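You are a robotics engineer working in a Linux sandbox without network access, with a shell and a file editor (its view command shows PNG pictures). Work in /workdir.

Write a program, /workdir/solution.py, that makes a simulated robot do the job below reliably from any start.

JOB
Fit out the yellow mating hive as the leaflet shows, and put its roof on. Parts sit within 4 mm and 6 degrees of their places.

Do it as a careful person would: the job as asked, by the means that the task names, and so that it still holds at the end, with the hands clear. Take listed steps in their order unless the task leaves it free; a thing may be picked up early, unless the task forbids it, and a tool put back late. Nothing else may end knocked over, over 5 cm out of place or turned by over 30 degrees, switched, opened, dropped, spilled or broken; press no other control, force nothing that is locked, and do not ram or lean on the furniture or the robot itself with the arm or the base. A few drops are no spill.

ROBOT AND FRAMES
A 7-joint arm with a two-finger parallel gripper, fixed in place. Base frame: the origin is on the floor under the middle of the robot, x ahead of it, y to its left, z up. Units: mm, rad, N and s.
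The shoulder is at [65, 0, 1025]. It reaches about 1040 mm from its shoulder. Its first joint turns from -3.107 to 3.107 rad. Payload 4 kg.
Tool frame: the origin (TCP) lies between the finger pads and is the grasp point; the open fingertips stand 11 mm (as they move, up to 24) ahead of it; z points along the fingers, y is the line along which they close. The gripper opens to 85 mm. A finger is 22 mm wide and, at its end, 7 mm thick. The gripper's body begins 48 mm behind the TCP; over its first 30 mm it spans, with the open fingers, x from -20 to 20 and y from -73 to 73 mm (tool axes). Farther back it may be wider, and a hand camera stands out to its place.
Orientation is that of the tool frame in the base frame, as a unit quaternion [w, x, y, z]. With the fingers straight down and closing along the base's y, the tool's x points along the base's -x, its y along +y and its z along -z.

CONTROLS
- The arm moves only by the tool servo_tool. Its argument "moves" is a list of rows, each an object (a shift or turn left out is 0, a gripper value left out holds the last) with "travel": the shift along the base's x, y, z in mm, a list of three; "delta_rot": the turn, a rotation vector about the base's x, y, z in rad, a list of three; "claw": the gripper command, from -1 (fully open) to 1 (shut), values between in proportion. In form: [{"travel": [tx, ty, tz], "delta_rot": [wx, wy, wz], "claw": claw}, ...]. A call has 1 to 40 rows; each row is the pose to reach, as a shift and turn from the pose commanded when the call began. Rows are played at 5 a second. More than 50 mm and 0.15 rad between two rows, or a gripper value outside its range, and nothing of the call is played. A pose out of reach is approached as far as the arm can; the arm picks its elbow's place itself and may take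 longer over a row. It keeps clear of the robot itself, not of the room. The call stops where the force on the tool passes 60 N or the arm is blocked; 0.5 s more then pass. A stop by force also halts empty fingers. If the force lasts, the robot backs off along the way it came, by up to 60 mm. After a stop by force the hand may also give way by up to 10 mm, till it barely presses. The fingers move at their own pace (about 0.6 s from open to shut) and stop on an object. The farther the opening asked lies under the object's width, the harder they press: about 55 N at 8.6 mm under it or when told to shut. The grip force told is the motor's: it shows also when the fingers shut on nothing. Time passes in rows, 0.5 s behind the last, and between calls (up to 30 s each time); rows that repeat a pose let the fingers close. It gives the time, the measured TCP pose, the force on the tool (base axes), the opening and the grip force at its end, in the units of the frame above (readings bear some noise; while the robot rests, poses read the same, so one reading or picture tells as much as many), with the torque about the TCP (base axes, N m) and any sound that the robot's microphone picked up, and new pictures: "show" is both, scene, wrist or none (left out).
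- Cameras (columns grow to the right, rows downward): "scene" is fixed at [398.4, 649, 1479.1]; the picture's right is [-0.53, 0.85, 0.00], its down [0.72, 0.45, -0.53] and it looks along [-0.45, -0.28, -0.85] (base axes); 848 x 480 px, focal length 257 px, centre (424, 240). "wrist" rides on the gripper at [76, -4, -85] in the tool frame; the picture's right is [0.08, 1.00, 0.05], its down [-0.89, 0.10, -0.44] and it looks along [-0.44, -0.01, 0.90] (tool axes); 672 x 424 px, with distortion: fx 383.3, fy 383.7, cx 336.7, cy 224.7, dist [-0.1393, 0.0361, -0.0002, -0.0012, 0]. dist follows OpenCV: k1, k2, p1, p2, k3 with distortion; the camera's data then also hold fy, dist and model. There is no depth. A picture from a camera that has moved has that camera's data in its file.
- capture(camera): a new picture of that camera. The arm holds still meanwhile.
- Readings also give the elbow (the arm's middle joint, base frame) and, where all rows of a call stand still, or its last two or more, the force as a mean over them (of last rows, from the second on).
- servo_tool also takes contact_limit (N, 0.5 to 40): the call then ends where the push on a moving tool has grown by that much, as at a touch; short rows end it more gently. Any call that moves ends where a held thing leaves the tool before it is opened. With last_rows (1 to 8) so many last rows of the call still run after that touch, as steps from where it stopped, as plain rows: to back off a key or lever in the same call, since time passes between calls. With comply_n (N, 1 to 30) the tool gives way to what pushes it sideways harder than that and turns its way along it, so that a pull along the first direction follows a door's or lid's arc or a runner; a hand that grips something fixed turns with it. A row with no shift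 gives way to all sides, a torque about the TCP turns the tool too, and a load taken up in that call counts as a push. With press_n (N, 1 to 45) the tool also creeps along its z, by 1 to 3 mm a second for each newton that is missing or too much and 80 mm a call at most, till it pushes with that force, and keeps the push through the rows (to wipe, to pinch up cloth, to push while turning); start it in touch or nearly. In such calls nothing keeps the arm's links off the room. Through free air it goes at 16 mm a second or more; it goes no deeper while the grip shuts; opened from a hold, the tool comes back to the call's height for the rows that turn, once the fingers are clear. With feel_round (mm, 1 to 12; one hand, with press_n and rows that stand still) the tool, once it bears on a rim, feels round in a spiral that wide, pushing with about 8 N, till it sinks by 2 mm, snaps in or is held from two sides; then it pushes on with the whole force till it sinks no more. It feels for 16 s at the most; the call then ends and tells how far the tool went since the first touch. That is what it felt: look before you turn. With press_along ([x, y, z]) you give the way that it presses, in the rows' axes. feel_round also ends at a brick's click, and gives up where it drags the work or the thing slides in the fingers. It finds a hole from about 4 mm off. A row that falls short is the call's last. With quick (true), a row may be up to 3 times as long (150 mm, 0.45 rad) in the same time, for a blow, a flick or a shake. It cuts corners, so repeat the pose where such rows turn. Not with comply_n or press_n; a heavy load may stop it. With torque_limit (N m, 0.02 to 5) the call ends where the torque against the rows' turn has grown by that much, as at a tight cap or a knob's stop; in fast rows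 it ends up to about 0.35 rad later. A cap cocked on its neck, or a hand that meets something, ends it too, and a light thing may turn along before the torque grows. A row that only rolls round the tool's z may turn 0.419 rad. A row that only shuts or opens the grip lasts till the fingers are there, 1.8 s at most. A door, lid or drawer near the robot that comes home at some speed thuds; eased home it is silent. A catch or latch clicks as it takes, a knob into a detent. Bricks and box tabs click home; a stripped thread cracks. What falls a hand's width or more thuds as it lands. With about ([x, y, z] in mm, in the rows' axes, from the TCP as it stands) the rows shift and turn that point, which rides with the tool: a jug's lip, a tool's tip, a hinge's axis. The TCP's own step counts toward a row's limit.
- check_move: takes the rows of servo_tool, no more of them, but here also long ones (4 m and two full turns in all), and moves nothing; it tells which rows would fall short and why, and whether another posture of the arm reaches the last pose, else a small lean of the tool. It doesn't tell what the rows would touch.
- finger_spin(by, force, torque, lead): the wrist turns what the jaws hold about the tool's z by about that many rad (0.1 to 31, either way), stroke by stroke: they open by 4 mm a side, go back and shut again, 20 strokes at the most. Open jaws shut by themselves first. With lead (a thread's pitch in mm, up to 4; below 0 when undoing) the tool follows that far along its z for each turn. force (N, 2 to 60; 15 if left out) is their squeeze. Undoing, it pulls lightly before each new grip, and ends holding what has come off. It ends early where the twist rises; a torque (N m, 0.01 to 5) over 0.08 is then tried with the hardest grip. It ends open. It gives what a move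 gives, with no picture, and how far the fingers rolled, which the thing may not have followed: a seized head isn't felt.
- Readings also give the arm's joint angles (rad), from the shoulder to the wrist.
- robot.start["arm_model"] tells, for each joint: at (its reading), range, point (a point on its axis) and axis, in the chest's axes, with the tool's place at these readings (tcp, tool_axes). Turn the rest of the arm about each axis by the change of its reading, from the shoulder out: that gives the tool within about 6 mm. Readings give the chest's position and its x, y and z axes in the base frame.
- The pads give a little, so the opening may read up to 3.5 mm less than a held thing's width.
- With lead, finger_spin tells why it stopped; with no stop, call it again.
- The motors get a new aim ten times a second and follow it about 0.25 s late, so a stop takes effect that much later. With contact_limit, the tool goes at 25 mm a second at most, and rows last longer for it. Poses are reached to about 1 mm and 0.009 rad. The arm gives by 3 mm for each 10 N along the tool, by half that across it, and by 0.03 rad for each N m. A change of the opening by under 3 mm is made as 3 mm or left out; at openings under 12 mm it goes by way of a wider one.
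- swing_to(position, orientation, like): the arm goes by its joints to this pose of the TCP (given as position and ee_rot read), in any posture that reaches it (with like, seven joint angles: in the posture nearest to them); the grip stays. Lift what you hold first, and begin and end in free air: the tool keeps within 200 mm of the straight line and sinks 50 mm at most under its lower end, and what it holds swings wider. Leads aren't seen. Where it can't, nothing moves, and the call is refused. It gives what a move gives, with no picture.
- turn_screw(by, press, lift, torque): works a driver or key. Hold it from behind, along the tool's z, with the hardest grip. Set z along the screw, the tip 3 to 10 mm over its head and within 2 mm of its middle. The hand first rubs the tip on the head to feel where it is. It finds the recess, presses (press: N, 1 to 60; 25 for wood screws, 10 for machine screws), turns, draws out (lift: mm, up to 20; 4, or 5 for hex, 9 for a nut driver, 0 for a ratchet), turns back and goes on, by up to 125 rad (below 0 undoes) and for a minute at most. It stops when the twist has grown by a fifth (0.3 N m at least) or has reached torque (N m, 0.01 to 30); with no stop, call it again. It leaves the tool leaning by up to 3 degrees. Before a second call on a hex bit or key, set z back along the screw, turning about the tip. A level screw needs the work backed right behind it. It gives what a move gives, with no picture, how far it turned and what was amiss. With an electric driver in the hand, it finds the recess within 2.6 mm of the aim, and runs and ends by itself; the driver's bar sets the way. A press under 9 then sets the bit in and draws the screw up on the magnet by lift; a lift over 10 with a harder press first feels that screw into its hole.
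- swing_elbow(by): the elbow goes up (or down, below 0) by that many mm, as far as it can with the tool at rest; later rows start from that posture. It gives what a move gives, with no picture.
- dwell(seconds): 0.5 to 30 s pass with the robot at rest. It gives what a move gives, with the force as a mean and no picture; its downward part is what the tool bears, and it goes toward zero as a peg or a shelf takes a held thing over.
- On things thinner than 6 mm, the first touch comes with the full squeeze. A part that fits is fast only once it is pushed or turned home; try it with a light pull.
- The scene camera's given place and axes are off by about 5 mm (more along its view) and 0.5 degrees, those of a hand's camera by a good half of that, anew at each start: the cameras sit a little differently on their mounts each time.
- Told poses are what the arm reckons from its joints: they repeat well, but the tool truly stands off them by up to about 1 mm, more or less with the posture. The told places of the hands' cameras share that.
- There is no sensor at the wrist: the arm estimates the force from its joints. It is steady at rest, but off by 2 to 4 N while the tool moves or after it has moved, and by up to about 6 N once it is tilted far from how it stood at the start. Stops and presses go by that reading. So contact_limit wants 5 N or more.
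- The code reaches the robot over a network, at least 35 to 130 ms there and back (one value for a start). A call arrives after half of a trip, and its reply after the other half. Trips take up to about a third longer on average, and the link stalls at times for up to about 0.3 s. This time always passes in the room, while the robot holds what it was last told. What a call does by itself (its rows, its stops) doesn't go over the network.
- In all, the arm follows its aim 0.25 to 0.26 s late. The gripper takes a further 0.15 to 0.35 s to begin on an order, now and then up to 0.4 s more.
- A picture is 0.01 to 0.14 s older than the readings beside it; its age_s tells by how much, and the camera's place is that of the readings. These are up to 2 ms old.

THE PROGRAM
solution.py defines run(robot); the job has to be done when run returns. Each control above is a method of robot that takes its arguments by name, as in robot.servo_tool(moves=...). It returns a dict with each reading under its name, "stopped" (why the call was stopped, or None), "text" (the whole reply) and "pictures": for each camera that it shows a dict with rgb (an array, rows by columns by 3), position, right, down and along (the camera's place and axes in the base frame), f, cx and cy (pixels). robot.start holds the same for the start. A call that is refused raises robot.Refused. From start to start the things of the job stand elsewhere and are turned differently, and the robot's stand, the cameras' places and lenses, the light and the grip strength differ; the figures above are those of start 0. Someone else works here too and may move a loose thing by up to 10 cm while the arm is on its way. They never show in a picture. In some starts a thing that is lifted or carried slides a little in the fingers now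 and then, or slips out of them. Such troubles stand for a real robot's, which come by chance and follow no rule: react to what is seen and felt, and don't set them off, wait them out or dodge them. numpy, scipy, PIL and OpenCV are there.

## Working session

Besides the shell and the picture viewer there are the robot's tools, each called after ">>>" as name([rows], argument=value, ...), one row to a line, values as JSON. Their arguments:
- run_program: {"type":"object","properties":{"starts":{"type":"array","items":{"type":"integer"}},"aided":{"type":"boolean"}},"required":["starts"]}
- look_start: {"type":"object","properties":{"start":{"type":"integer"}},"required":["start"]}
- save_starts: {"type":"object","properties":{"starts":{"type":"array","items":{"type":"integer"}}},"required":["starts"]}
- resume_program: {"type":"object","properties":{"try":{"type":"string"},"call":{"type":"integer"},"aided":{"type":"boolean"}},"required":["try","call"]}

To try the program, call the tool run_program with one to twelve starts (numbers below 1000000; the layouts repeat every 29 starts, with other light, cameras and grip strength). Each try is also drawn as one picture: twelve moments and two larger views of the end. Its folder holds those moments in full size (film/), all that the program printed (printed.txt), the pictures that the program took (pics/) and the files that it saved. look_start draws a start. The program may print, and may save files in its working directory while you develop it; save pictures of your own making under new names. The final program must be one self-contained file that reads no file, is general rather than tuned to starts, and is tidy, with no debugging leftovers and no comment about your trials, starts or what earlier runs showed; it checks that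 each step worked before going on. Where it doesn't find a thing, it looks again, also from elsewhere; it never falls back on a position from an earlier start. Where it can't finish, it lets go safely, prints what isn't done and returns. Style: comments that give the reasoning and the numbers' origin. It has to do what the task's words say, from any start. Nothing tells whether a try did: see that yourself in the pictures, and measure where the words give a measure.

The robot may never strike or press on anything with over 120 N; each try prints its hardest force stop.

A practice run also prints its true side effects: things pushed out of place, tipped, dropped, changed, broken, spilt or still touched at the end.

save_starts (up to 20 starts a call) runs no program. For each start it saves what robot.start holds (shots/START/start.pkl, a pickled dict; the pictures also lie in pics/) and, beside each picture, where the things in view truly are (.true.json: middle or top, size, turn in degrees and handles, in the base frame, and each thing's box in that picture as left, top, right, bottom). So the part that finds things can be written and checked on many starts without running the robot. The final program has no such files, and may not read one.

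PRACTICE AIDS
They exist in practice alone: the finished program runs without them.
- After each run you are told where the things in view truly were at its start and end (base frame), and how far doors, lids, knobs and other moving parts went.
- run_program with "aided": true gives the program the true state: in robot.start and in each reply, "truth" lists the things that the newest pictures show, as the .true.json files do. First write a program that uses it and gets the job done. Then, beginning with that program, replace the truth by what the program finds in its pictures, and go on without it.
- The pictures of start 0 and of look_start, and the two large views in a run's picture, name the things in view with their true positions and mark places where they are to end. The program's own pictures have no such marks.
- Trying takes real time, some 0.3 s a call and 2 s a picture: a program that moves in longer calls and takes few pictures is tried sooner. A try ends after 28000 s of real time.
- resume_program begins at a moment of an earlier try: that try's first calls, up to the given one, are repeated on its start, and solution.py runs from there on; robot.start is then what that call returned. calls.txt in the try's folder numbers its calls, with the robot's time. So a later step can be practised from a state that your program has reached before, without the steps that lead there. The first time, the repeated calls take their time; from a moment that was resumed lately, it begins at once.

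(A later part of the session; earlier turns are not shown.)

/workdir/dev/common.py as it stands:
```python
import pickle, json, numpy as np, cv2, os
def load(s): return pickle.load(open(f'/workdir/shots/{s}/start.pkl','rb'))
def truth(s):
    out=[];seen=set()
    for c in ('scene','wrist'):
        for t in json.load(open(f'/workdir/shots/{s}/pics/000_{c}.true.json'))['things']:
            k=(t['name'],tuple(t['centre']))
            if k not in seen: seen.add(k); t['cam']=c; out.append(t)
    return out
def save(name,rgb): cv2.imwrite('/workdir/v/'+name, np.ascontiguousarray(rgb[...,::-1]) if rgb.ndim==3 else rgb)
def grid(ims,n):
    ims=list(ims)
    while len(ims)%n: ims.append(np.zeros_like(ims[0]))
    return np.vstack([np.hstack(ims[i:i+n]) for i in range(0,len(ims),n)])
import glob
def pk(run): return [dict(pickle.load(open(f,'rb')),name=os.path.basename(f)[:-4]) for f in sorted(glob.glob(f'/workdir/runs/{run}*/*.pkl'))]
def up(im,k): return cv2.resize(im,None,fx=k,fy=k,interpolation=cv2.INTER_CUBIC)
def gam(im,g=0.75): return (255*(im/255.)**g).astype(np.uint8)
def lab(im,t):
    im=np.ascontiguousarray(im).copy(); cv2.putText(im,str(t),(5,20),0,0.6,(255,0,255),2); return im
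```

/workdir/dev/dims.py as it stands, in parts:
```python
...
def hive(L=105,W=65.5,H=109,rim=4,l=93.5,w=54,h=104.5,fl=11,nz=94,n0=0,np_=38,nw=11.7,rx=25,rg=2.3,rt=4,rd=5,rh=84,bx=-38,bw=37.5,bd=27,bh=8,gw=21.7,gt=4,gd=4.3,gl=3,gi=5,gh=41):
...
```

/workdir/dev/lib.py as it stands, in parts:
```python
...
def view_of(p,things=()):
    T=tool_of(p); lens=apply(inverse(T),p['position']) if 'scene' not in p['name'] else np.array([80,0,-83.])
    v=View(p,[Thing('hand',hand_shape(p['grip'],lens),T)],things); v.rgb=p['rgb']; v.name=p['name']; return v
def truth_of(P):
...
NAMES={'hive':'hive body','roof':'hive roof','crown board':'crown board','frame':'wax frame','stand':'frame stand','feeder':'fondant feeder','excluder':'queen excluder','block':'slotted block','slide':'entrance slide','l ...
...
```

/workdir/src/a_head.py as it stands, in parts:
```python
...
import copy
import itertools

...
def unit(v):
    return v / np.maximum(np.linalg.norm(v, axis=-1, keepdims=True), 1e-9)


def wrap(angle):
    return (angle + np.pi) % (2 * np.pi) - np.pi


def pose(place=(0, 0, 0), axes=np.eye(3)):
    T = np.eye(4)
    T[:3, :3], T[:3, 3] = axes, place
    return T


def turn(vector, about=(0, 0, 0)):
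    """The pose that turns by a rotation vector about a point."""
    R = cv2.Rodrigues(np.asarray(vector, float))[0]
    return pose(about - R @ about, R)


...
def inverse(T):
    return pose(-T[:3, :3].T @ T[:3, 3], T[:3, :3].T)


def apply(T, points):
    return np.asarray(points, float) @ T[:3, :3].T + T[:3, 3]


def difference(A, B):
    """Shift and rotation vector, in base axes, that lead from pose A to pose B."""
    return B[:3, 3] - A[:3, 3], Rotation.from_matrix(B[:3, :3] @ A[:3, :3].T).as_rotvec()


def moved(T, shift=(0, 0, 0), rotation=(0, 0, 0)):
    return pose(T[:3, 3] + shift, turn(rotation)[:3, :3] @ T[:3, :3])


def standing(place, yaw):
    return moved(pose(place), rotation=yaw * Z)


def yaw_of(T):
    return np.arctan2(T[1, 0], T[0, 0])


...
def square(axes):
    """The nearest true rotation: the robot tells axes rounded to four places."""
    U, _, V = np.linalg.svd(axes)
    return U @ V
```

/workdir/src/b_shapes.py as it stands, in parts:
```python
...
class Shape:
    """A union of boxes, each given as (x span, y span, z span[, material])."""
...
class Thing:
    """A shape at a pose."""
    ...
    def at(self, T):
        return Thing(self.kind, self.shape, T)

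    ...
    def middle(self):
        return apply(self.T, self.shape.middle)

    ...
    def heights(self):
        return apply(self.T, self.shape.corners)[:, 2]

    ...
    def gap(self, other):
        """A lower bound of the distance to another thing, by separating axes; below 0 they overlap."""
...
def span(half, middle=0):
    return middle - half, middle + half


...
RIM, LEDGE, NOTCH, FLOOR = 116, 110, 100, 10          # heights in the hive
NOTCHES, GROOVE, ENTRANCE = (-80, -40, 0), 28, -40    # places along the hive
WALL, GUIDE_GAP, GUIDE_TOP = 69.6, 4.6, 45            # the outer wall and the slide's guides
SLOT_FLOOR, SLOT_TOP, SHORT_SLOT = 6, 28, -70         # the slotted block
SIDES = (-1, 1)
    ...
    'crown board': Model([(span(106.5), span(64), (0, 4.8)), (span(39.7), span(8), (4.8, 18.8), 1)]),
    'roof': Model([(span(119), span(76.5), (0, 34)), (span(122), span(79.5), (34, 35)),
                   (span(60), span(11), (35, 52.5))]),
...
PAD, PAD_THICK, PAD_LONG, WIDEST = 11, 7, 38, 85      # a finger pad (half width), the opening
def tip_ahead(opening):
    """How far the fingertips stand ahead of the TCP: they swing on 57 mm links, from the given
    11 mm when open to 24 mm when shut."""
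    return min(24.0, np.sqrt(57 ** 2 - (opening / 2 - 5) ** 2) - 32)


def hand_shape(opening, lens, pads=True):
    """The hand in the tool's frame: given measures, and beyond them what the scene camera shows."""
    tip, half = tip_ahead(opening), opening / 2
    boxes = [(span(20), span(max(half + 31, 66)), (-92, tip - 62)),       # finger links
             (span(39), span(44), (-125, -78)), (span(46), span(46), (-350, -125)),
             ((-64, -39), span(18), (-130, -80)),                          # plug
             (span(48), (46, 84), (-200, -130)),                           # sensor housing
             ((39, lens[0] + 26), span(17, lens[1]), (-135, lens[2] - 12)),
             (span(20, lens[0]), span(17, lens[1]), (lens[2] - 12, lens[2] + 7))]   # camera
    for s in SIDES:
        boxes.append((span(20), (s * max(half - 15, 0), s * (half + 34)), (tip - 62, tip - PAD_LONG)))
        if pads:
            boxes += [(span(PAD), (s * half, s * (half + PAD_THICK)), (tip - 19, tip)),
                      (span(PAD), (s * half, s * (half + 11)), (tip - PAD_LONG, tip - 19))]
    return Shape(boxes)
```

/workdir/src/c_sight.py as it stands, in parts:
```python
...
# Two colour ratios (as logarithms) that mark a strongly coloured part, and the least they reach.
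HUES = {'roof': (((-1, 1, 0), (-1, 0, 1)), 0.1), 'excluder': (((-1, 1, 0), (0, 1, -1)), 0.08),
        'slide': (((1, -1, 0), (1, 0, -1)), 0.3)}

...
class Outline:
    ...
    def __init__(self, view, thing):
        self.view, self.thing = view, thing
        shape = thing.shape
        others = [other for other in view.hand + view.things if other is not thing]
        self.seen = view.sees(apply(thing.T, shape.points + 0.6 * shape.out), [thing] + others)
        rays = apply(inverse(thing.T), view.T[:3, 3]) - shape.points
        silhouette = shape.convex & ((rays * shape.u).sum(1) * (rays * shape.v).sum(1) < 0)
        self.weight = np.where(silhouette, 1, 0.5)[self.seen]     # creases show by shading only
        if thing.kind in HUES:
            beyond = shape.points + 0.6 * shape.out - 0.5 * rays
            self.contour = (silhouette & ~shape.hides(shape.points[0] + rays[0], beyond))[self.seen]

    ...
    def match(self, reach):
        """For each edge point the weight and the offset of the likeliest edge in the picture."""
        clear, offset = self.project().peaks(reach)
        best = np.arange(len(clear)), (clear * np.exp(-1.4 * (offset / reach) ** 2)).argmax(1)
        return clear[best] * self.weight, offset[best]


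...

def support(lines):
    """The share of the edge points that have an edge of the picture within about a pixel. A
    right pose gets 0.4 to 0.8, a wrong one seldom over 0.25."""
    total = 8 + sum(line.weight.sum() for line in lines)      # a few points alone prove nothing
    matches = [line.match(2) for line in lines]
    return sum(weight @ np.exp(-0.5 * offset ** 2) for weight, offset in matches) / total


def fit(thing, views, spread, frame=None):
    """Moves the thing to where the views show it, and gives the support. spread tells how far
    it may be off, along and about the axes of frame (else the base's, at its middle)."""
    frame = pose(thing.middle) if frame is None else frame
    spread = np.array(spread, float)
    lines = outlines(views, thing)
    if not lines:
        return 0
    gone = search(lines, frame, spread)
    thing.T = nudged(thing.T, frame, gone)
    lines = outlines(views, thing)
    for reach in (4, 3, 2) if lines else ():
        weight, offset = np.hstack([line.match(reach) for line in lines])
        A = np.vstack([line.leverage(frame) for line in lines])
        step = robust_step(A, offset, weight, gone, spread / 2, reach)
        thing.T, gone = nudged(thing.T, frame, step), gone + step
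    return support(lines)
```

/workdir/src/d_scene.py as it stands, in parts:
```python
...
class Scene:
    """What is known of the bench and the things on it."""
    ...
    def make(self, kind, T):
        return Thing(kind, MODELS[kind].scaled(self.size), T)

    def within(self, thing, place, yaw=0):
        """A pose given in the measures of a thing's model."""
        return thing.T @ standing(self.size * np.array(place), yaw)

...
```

View /workdir/v/a.png

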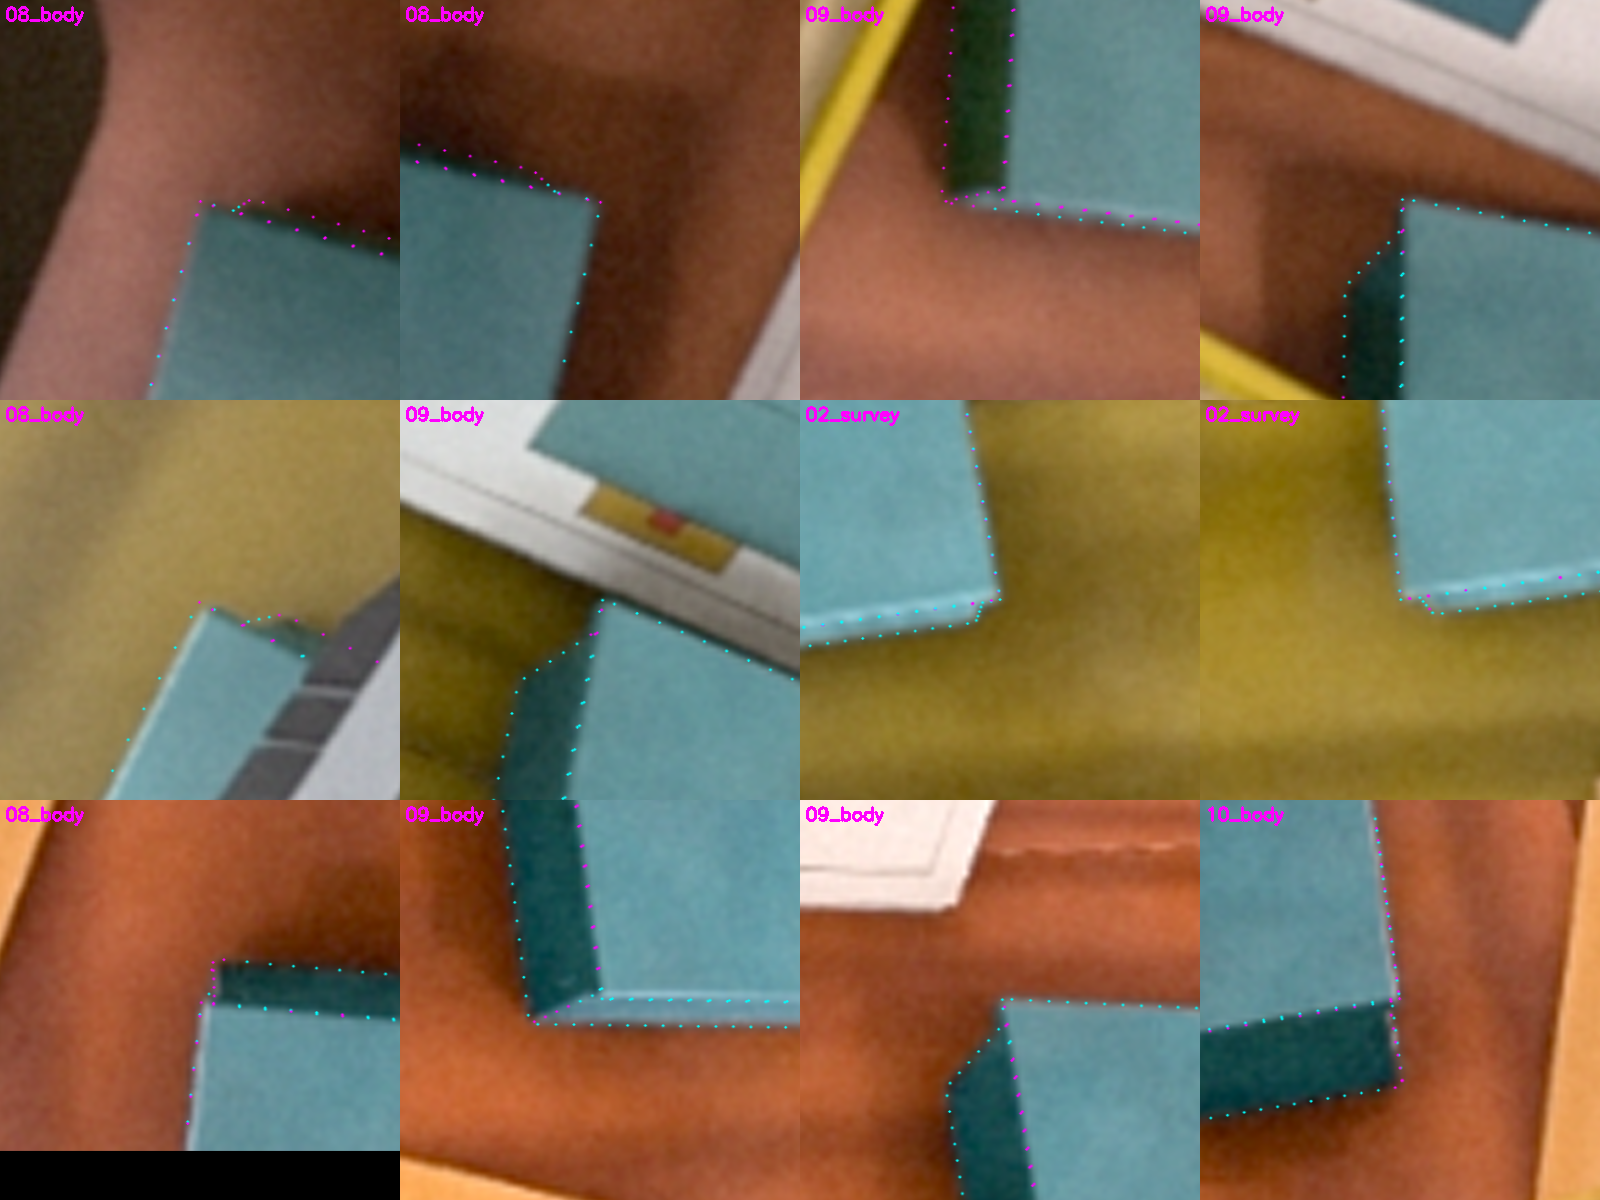

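```bash
cd /workdir && python - <<'E'
s=open('/workdir/src/c_sight.py').read()
s=s.replace("""{'roof': (((-1, 1, 0), (-1, 0, 1)), 0.1), 'excluder': (((-1, 1, 0), (0, 1, -1)), 0.08),
        'slide'""","""{'excluder': (((-1, 1, 0), (0, 1, -1)), 0.08), 'slide'""")
s=s.replace('''[self.seen]

    def project''','''[self.seen]
            self.weight *= np.where(self.contour, 1, 0.5)

    def project''')
a=s.index("def support("); b=s.index("def fit(")
s=s[:a]+'''def support(lines):
    """The share of the edge points that have an edge of the picture within about a pixel. It is
    taken for the worst of the thing's axes, as a shift along some edges leaves those in place."""
    if not lines:
        return 0
    clear, offset = np.hstack([line.match(2) for line in lines])
    found, weight = clear * np.exp(-0.5 * offset ** 2), np.hstack([line.weight for line in lines])
    overall = found.sum() / (weight.sum() + 8)      # a few points alone prove nothing
    telling = np.vstack([unit(line.gain @ line.thing.T[:3, :3]) ** 2 for line in lines])
    return min(overall, ((found @ telling + 4 * overall) / (weight @ telling + 4)).min())


'''+s[b:]
open('/workdir/src/c_sight.py','w').write(s)
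s=open('/workdir/src/b_shapes.py').read()
s=s.replace("(span(122), span(79.5), (34, 35))","(span(121.7), span(79.2), (34, 35))")
open('/workdir/src/b_shapes.py','w').write(s)
E
cat > src/e_arm.py <<'E'


# -------------------------------------------------------------------------------------- arm

class Trouble(Exception):
    """A step did not work; the message tells what was seen or felt."""


DOWNWARD = pose(axes=np.diag([1.0, -1, -1]))     # fingers down, the camera on the side of +x
MAST = np.array([-115, 174])      # the robot's own mast, from the shoulder
MAST_ROOM = 85                    # the radii of the mast and of a link, and a little air


def bent(roll, bend):
    """The rotation of a pair of joints: about the link, then across it."""
    c, s, C, S = np.cos(roll), np.sin(roll), np.cos(bend), np.sin(bend)
    return np.array([[c * C, -s, c * S], [s * C, c, s * S], [-S, 0, C]])


def pointing(direction, near):
    """Roll and bend that point a link, with the roll within a quarter turn of near."""
    roll, bend = np.arctan2(direction[1], direction[0]), np.arctan2(np.hypot(*direction[:2]), direction[2])
    return (roll, bend) if abs(wrap(roll - near)) < np.pi / 2 else (wrap(roll + np.pi), -bend)


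class Arm:
    """Moves the tool, and tells which poses are in reach with the elbow up."""

    def __init__(self, robot):
        self.robot = robot
        self.read(robot.start)
        self.aim = self.T
        model = robot.start['arm_model']
        chest = pose(robot.start['chest position'], np.array(robot.start['chest axes']).T)
        joints = apply(chest, model['point'])
        self.shoulder = np.append(joints[0][:2], joints[1][2])
        self.upper = np.linalg.norm(joints[3] - joints[1])
        self.lower = np.linalg.norm(joints[5] - joints[3])
        self.hand = np.linalg.norm(apply(chest, model['tcp']) - joints[5])
        self.limits = np.array(model['range'])[:, 1]
        self.stretch = self.upper + self.lower - 8     # leaves the elbow bent by 0.3 rad

    def read(self, reply):
        self.reply = reply
        self.T = pose(reply['position'], Rotation.from_quat(np.roll(reply['ee_rot'], -1)).as_matrix())
        self.opening = reply['grip_width']
        self.angles = np.array(reply['joint angles'])

    def bearing(self, place):
        return np.arctan2(place[1] - self.shoulder[1], place[0] - self.shoulder[0])

    def wrist(self, T):
        return T[:3, 3] - self.hand * T[:3, 2] - self.shoulder

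    def elbow(self, T):
        """The elbow, from the shoulder, as high as the mast allows; and the room left there."""
        wrist = self.wrist(T)
        far, ahead = min(np.linalg.norm(wrist), self.stretch), unit(wrist)
        part = (far ** 2 + self.upper ** 2 - self.lower ** 2) / (2 * far)
        right = unit(np.cross(ahead, Z)) * np.sqrt(max(self.upper ** 2 - part ** 2, 1))
        swivel = np.arange(0, 0.95, 0.1)[:, None]
        elbows = part * ahead + np.cos(swivel) * np.cross(right, ahead) + np.sin(swivel) * right
        along = np.linspace(0, 1, 12)[:, None, None]
        links = np.vstack([along * elbows, elbows + along * (wrist - elbows)])
        room = np.linalg.norm(links[..., :2] - MAST, axis=2).min(0) - MAST_ROOM
        best = np.minimum(room, 25).argmax()
        return elbows[best], room[best]

    def joints(self, T):
        wrist, elbow = self.wrist(T), self.elbow(T)[0]
        first = pointing(elbow, np.arctan2(wrist[1], wrist[0]))
        forearm = unit(wrist - elbow) @ bent(*first)
        second = np.arctan2(forearm[1], forearm[0]), np.arccos(forearm[2])
        R = bent(*first) @ bent(*second)
        third = pointing(T[:3, 2] @ R, 0)
        x = -T[:3, 0] @ R @ bent(*third)
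        return np.array([*first, *second, *third, np.arctan2(x[1], x[0])]) * (1, 1, -1, 1, -1, 1, -1)

    def tool(self, q):
        upper = bent(q[0], q[1])
        lower = upper @ bent(-q[2], q[3])
        R = lower @ bent(-q[4], q[5]) @ bent(np.pi - q[6], 0)
        return pose(self.shoulder + self.upper * upper[:, 2] + self.lower * lower[:, 2] + self.hand * R[:, 2], R)

    def slack(self, T):
        """How far a pose is from the arm's nearest limit, in mm (0.01 rad count as 1 mm); below
        0 it is out of reach. A straight wrist counts as a limit, as the joints flip there."""
        wrist = self.wrist(T)
        reach = min(self.stretch - np.linalg.norm(wrist), np.linalg.norm(wrist[:2]) - 170)
        if reach < 0:
            return reach
        q = self.joints(T)
        joints = (self.limits - abs(q) - (0.2, 0.2, 0.2, 0.08, 0.2, 0.05, 0.2)).min()
        return min(reach, 2 * self.elbow(T)[1], 100 * joints, 100 * (abs(q[5]) - 0.2))

    def drawn_in(self, T):
        """The pose, drawn level toward the shoulder as far as the arm's reach asks for."""
        for _ in range(30):
            wrist = self.wrist(T)
            if np.linalg.norm(wrist) < self.stretch and self.joints(T)[5] < self.limits[5] - 0.05:
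                break
            T = moved(T, -10 * unit(wrist * [1, 1, 0]))
        return T

    def swing(self, angles):
        """Goes to a posture with all joints turning evenly. Left to itself the arm lets its elbow
        drift sideways until it meets the mast; this way the posture is known at all times. Short
        stretches keep the tool as near the straight line as swing_to demands."""
        count = int(abs(angles - self.angles).max() / 1.3) + 1
        for q in np.linspace(self.angles, angles, count + 1)[1:]:
            T = self.tool(q)
            quaternion = np.roll(Rotation.from_matrix(T[:3, :3]).as_quat(), 1)
            try:
                self.read(self.robot.swing_to(position=T[:3, 3].tolist(), orientation=quaternion.tolist(),
                                              like=q.tolist()))
            except self.robot.Refused as refusal:
                raise Trouble(f'the arm refused a swing: {refusal}') from refusal
            if not self.arrived(T):
                raise Trouble(self.reply['stopped'] or 'the arm fell short of its aim')

    def arrived(self, T):
        """Rows count from the last aim; after a stop or a shortfall, from where the tool got to."""
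        shift, rotation = difference(self.T, T)
        done = not self.reply['stopped'] and np.linalg.norm(shift) < 6 and np.linalg.norm(rotation) < 0.05
        self.aim = T if done and 'out of reach' not in self.reply['text'] else self.T
        return done

    def play(self, poses, opening=None, **options):
        """Plays poses as rows of servo_tool. Tells whether they ran to their end."""
        for first in range(0, len(poses), 40):
            some = poses[first:first + 40]
            rows = [dict(zip(('travel', 'delta_rot'), (v.tolist() for v in difference(self.aim, T)))) for T in some]
            if opening is not None:
                rows[0]['claw'] = float(np.clip(1 - 2 * opening / WIDEST, -1, 1))
            self.read(self.robot.servo_tool(moves=rows, **options))
            if not self.arrived(some[-1]):
                return False
        return True

    def line(self, T, pace=20, **options):
        """Goes straight to a pose, by at most pace mm a row. Tells whether it got there."""
        shift, rotation = difference(self.aim, T)
        count = int(max(np.linalg.norm(shift) / pace, np.linalg.norm(rotation) / 0.1)) + 1
        return self.play([moved(self.aim, shift * k / count, rotation * k / count) for k in range(1, count + 1)],
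                         **options)

    def move(self, T, pace=20, **options):
        if not self.line(T, pace, **options):
            raise Trouble(self.reply['stopped'] or 'the arm fell short of its aim')

    def grip(self, opening):
        self.play([self.aim], opening)
E
cat > src/f_plan.py <<'E'


# --------------------------------------------------------------------------------- planning

BACK_OFF = 45       # the fingers come in and draw back along their axis by this much
HOVER = 25          # the air under a part where its free travel begins and ends

# Where a part is taken from above: the closing axis, the width and top of what is gripped, how
# far down the fingers may reach, and the places along it.
HANDLES = {'excluder': (X, 3, 97, 26, (0, -15, 15, -30, 30)), 'feeder': (Y, 12, 91.7, 22, (0,)),
           'frame': (X, 22, 88, 16, (0, -15, 15, -30, 30)), 'crown board': (Y, 16, 18.8, 12.3, (0, -20, 20)),
           'roof': (Y, 22, 52.5, 15.8, (0, -20, 20))}

# A grip: the tool's pose in the part's frame, the width held, and what speaks against it.
Grip = namedtuple('Grip', 'T width cost')
# Where a part goes: the thing that takes it (or none), its pose in that thing's frame (or the
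# base's), and the length of the way in.
Seat = namedtuple('Seat', 'holder T depth')


def grips_of(kind, size):
    def both_ways(axis, width, tip, lean, cost):
        ahead = turn(lean * axis)[:3, :3] @ -Z
        place = tip - tip_ahead(size * width) * ahead
        return [Grip(pose(place, np.column_stack([np.cross(s * axis, ahead), s * axis, ahead])), size * width, cost)
                for s in SIDES]

    grips = []
    if kind == 'slide':
        # By the knob, the pads' nearer corners 1.5 mm off the plate: only this grip clears the hive.
        for lean in np.radians((0, 5, 10, 20, 30, 40, 50, 60, 75, 90, 110)):
            tip = (0, -1.5 * size - 1.5 - PAD * abs(np.cos(lean)), size * (76 - 7 * np.cos(lean)))
            grips += both_ways(X, 16, np.array(tip), lean, 10 * abs(lean - 0.2))
        # By its edges from behind, when it lies on the knob.
        for lean, height in itertools.product(-np.radians(np.arange(15, 130, 10)), (70, 54)):
            tip = size * height * Z + 8 * turn(lean * X)[:3, :3] @ -Z
            grips += both_ways(X, 44, tip, lean, (70 - height) / 2)
        return grips
    axis, width, top, depth, places = HANDLES[kind]
    for lean, place in itertools.product(np.radians(np.arange(-42, 43, 7)), places):
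        sunk = size * depth - PAD * abs(np.sin(lean))
        tip = (size * top - sunk) * Z + (place + np.tan(lean) * sunk / 2) * np.cross(Z, axis)
        grips += both_ways(axis, width, tip, lean, 60 * abs(lean) + abs(place))
    return grips


def seat_pose(seat):
    return seat.holder.T @ seat.T if seat.holder else seat.T


class Planner:
    """Chooses grips, viewpoints and routes that are in reach and touch nothing."""

    def __init__(self, arm, scene, mount):
        self.arm, self.scene, self.mount = arm, scene, mount

    def hand(self, T, opening, pads=True):
        return Thing('hand', hand_shape(round(opening, 1), tuple(self.mount[:3, 3]), pads), T)

    def room(self, body, without=()):
        """The least distance from a body to the bench and the things on it."""
        return min([body.heights.min() - self.scene.table]
                   + [body.gap(thing) for thing in self.scene.things if thing not in without])

    def opening(self, part, T, width):
        """How wide the fingers can stand round a part, and the room that is left then."""
        for extra in (24, 16, 10, 6, 3.5):
            room = self.room(self.hand(T, width + extra), [part])
            if room > extra / 4:
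                break
        return width + extra, room + extra / 2

    def merit(self, part, T, depth, grip):
        """How well a grip suits a part at a pose that it leaves upward by depth; -inf if not at all."""
        tool = T @ grip.T
        poses = tool, tool @ pose(-BACK_OFF * Z), moved(tool, (depth + HOVER) * Z)
        slack = 40
        for T in poses[::-1]:
            slack = min(slack, self.arm.slack(T))
            if slack < 0:
                return -np.inf
        flips = np.ptp([self.arm.joints(T) for T in poses], axis=0).max() > 1.4
        body = min(self.room(self.hand(T, grip.width + 16, pads=False), [part]) for T in poses)
        fingers = self.opening(part, tool, grip.width)[1]
        if flips or body < 1 or fingers < 1:
            return -np.inf
        return 8 * np.sqrt(slack) + 2 * min(body, 12) + 4 * min(fingers, 10) - 30 * (1 + tool[2, 2]) - grip.cost

    def merits(self, part, seat, grips):
        return np.array([self.merit(part, seat_pose(seat), seat.depth, grip) for grip in grips])

    def way_out(self, part):
        """How far a part has to rise before it has 12 mm of air to everything but the bench."""
        others = [thing for thing in self.scene.things if thing is not part]
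        for rise in range(0, 130, 5):
            raised = part.at(moved(part.T, (rise + HOVER - 8) * Z))
            if all(raised.gap(other) > 12 for other in others):
                break
        return rise

    def choose(self, part, seats, worth=None):
        """The best way to bring a part to one of the seats: its merit, the grip and the seat.
        worth tells what each seat is worth by itself."""
        grips = grips_of(part.kind, self.scene.size)
        taking = self.merits(part, Seat(None, part.T, self.way_out(part)), grips)
        grips, taking = list(itertools.compress(grips, taking > -np.inf)), taking[taking > -np.inf]
        best = -np.inf, None, None
        for seat, extra in zip(seats, np.zeros(len(seats)) if worth is None else worth):
            if grips and extra > -np.inf:
                total = taking + self.merits(part, seat, grips) + extra
                if total.max() > best[0]:
                    best = total.max(), grips[total.argmax()], seat
        return best
E
sed -i 's/^import itertools$/import functools\nimport itertools\nfrom collections import namedtuple/' src/a_head.py
sed -i 's/^def hand_shape/@functools.lru_cache(None)\ndef hand_shape/' src/b_shapes.py
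sed -i "s/hand_shape(p\['grip'\],lens)/hand_shape(p['grip'],tuple(lens))/" dev/lib.py
cd dev; cat >> lib.py <<'E'
class FakeRobot:
    def __init__(s,start): s.start=start
def true_scene(s):
    L={}
    for q in (s,s+29):
        if q<40:
            for t in truth(q):
                if q==s or t['name'] not in L or L[t['name']][0]['q']==q: t['q']=q; L.setdefault(t['name'],[]).append(t)
    h=L['hive body'][0]; S=Scene(); S.table=h['foot_top_z'][0]; S.size=k=h['size'][0]/224
    def add(kind,t,rest=pose()):
        th=S.make(kind,standing((0,0,S.table),np.radians(t['yaw']))@pose(rest[:3,3]*k,rest[:3,:3])); th.T=moved(th.T,(t['centre']-th.middle)*[1,1,0]); S.things.append(th); return th
    for kind in ('hive','roof','crown board','feeder'): add(kind,L[NAMES[kind]][0])
    F=[add('frame',t,pose((0,0,21))) for t in L['wax frame']]
    S.things.append(S.make('stand',standing((*np.mean([f.middle[:2] for f in F],0),S.table),yaw_of(F[0].T))))
    e=add('excluder',L['queen excluder'][0],pose((0,0,6))); S.things.append(S.make('block',S.within(e,(0,-42.5,-6))))
    t=L['entrance slide'][0]; add('slide',t,RESTS['slide'][t['tilt']>85][0])
    if 'mating hive leaflet' in L:
        t=L['mating hive leaflet'][0]
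        S.things.append(Thing('leaflet',Shape([(span(245), (0.72 * z - 35, 190), (z, z + 29)) for z in range(0, 290, 29)]),standing((*t['centre'][:2],S.table),np.radians(t['yaw']))@pose((0,30-t['size'][1]/2,0))))
    st=load(s); a=Arm(FakeRobot(st)); w=st['pictures']['wrist']
    return S,Planner(a,S,inverse(a.T)@pose(w['position'],square(np.column_stack([w['right'],w['down'],w['along']]))))
E
cat > p1.py <<'E'
from lib import *
import sys,time
for s in range(int(sys.argv[1]),29,2):
    S,P=true_scene(s); h=S.all('hive')[0]; k=S.size; t0=time.time(); row=[]
    def seats(h,place,depth,n=2): return [Seat(h,standing(k*np.array(place),y),depth*k) for y in (0,np.pi)[:n]]
    def do(name,part,ss):
        m,g,seat=P.choose(part,ss)
        if g is None: row.append(name+':NONE'); part.T=seat_pose(ss[0]); return False
        part.T=seat_pose(seat); row.append('%s:%d/%d'%(name,m,np.degrees(np.arccos(-g.T[2,2])))); return True
    do('ex',S.all('excluder')[0],seats(h,(GROOVE,0,FLOOR),106))
    do('fe',S.all('feeder')[0],seats(h,(68,0,FLOOR),106))
    for f,x in zip(S.all('frame'),NOTCHES): do('f',f,seats(h,(x,0,22),94))
    sl=S.all('slide')[0]; b=S.all('block')[0]; fin=seats(h,(ENTRANCE,-WALL-2.3,FLOOR),35,1); T0=sl.T
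    do('slot',sl,seats(b,(0,SHORT_SLOT,6),22))
    for q in seats(b,(0,SHORT_SLOT,6),22): sl.T=seat_pose(q); do('sl',sl,fin)
    do('cr',S.all('crown board')[0],seats(h,(0,0,LEDGE),6))
    do('ro',S.all('roof')[0],seats(h,(0,0,100),30))
    print(s,*row,'%.0fs'%(time.time()-t0),flush=True)
E
export OMP_NUM_THREADS=1; python p1.py 0 > o1 2>&1 & python p1.py 1 >o2 2>&1; wait; sort -n o1 o2
```

```text
0 ex:129/27 fe:222/0 f:196/0 f:223/0 f:221/0 slot:NONE sl:213/19 sl:NONE cr:229/0 ro:229/0 3s
1 ex:229/0 fe:158/21 f:197/0 f:221/0 f:221/0 slot:214/54 sl:213/10 sl:213/10 cr:229/0 ro:211/7 4s
2 ex:173/21 fe:222/0 f:193/0 f:222/0 f:221/0 slot:183/65 sl:218/19 sl:166/0 cr:229/0 ro:220/0 6s
3 ex:229/0 fe:201/7 f:196/0 f:222/0 f:221/0 slot:198/54 sl:218/19 sl:218/19 cr:227/0 ro:198/14 5s
4 ex:185/14 fe:224/0 f:195/0 f:224/0 f:219/0 slot:201/35 sl:220/19 sl:195/0 cr:229/0 ro:214/7 5s
5 ex:187/14 fe:181/14 f:196/0 f:222/0 f:201/7 slot:NONE sl:218/19 sl:192/4 cr:222/0 ro:187/14 4s
6 ex:141/35 fe:176/14 f:196/0 f:217/0 f:206/7 slot:NONE sl:NONE sl:NONE cr:219/0 ro:213/7 4s
7 ex:229/0 fe:223/0 f:195/0 f:224/0 f:220/0 slot:182/65 sl:213/10 sl:208/4 cr:226/0 ro:198/14 4s
8 ex:142/21 fe:220/0 f:194/0 f:225/0 f:219/0 slot:NONE sl:150/0 sl:NONE cr:229/0 ro:229/0 3s
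9 ex:214/7 fe:224/0 f:147/7 f:220/0 f:219/0 slot:NONE sl:220/19 sl:213/10 cr:229/0 ro:157/21 2s
10 ex:193/7 fe:222/0 f:195/0 f:223/0 f:221/0 slot:163/65 sl:207/10 sl:181/4 cr:222/0 ro:229/0 4s
11 ex:229/0 fe:188/7 f:194/0 f:225/0 f:219/0 slot:NONE sl:204/4 sl:169/0 cr:229/0 ro:229/0 2s
12 ex:214/7 fe:187/0 f:180/7 f:208/7 f:205/7 slot:216/45 sl:NONE sl:NONE cr:219/0 ro:183/14 3s
13 ex:228/0 fe:222/0 f:196/0 f:222/0 f:221/0 slot:NONE sl:208/10 sl:208/10 cr:228/0 ro:214/0 5s
14 ex:152/27 fe:223/0 f:197/0 f:221/0 f:221/0 slot:161/65 sl:218/19 sl:NONE cr:212/0 ro:229/0 5s
15 ex:218/0 fe:224/0 f:194/0 f:225/0 f:217/0 slot:189/54 sl:212/4 sl:202/4 cr:217/0 ro:229/0 3s
16 ex:228/0 fe:194/0 f:194/0 f:225/0 f:219/0 slot:184/45 sl:217/10 sl:217/10 cr:229/0 ro:229/0 3s
17 ex:189/14 fe:225/0 f:194/0 f:226/0 f:218/0 slot:210/25 sl:221/19 sl:200/0 cr:228/0 ro:229/0 4s
18 ex:197/14 fe:224/0 f:194/0 f:225/0 f:219/0 slot:NONE sl:197/0 sl:197/0 cr:222/0 ro:229/0 4s
19 ex:217/0 fe:223/0 f:195/0 f:224/0 f:220/0 slot:206/75 sl:210/4 sl:210/4 cr:217/0 ro:229/0 4s
20 ex:229/0 fe:195/0 f:196/0 f:222/0 f:222/0 slot:NONE sl:213/10 sl:213/10 cr:229/0 ro:229/0 4s
21 ex:163/27 fe:222/0 f:196/0 f:222/0 f:222/0 slot:NONE sl:214/10 sl:NONE cr:224/0 ro:229/0 5s
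22 ex:229/0 fe:212/0 f:195/0 f:224/0 f:220/0 slot:202/54 sl:219/19 sl:219/19 cr:225/0 ro:229/0 5s
23 ex:153/21 fe:225/0 f:194/0 f:226/0 f:218/0 slot:207/54 sl:215/10 sl:NONE cr:229/0 ro:199/7 4s
24 ex:229/0 fe:224/0 f:195/0 f:224/0 f:219/0 slot:NONE sl:186/0 sl:186/0 cr:228/0 ro:201/0 3s
25 ex:214/7 fe:205/7 f:195/0 f:224/0 f:220/0 slot:205/45 sl:205/4 sl:196/10 cr:229/0 ro:214/7 4s
26 ex:162/21 fe:223/0 f:195/0 f:224/0 f:220/0 slot:NONE sl:219/19 sl:156/0 cr:229/0 ro:215/0 4s
27 ex:229/0 fe:223/0 f:196/0 f:221/0 f:220/0 slot:176/65 sl:207/10 sl:207/10 cr:223/0 ro:229/0 3s
28 ex:229/0 fe:221/0 f:192/0 f:222/0 f:221/0 slot:NONE sl:214/10 sl:209/10 cr:226/0 ro:217/0 3s
```

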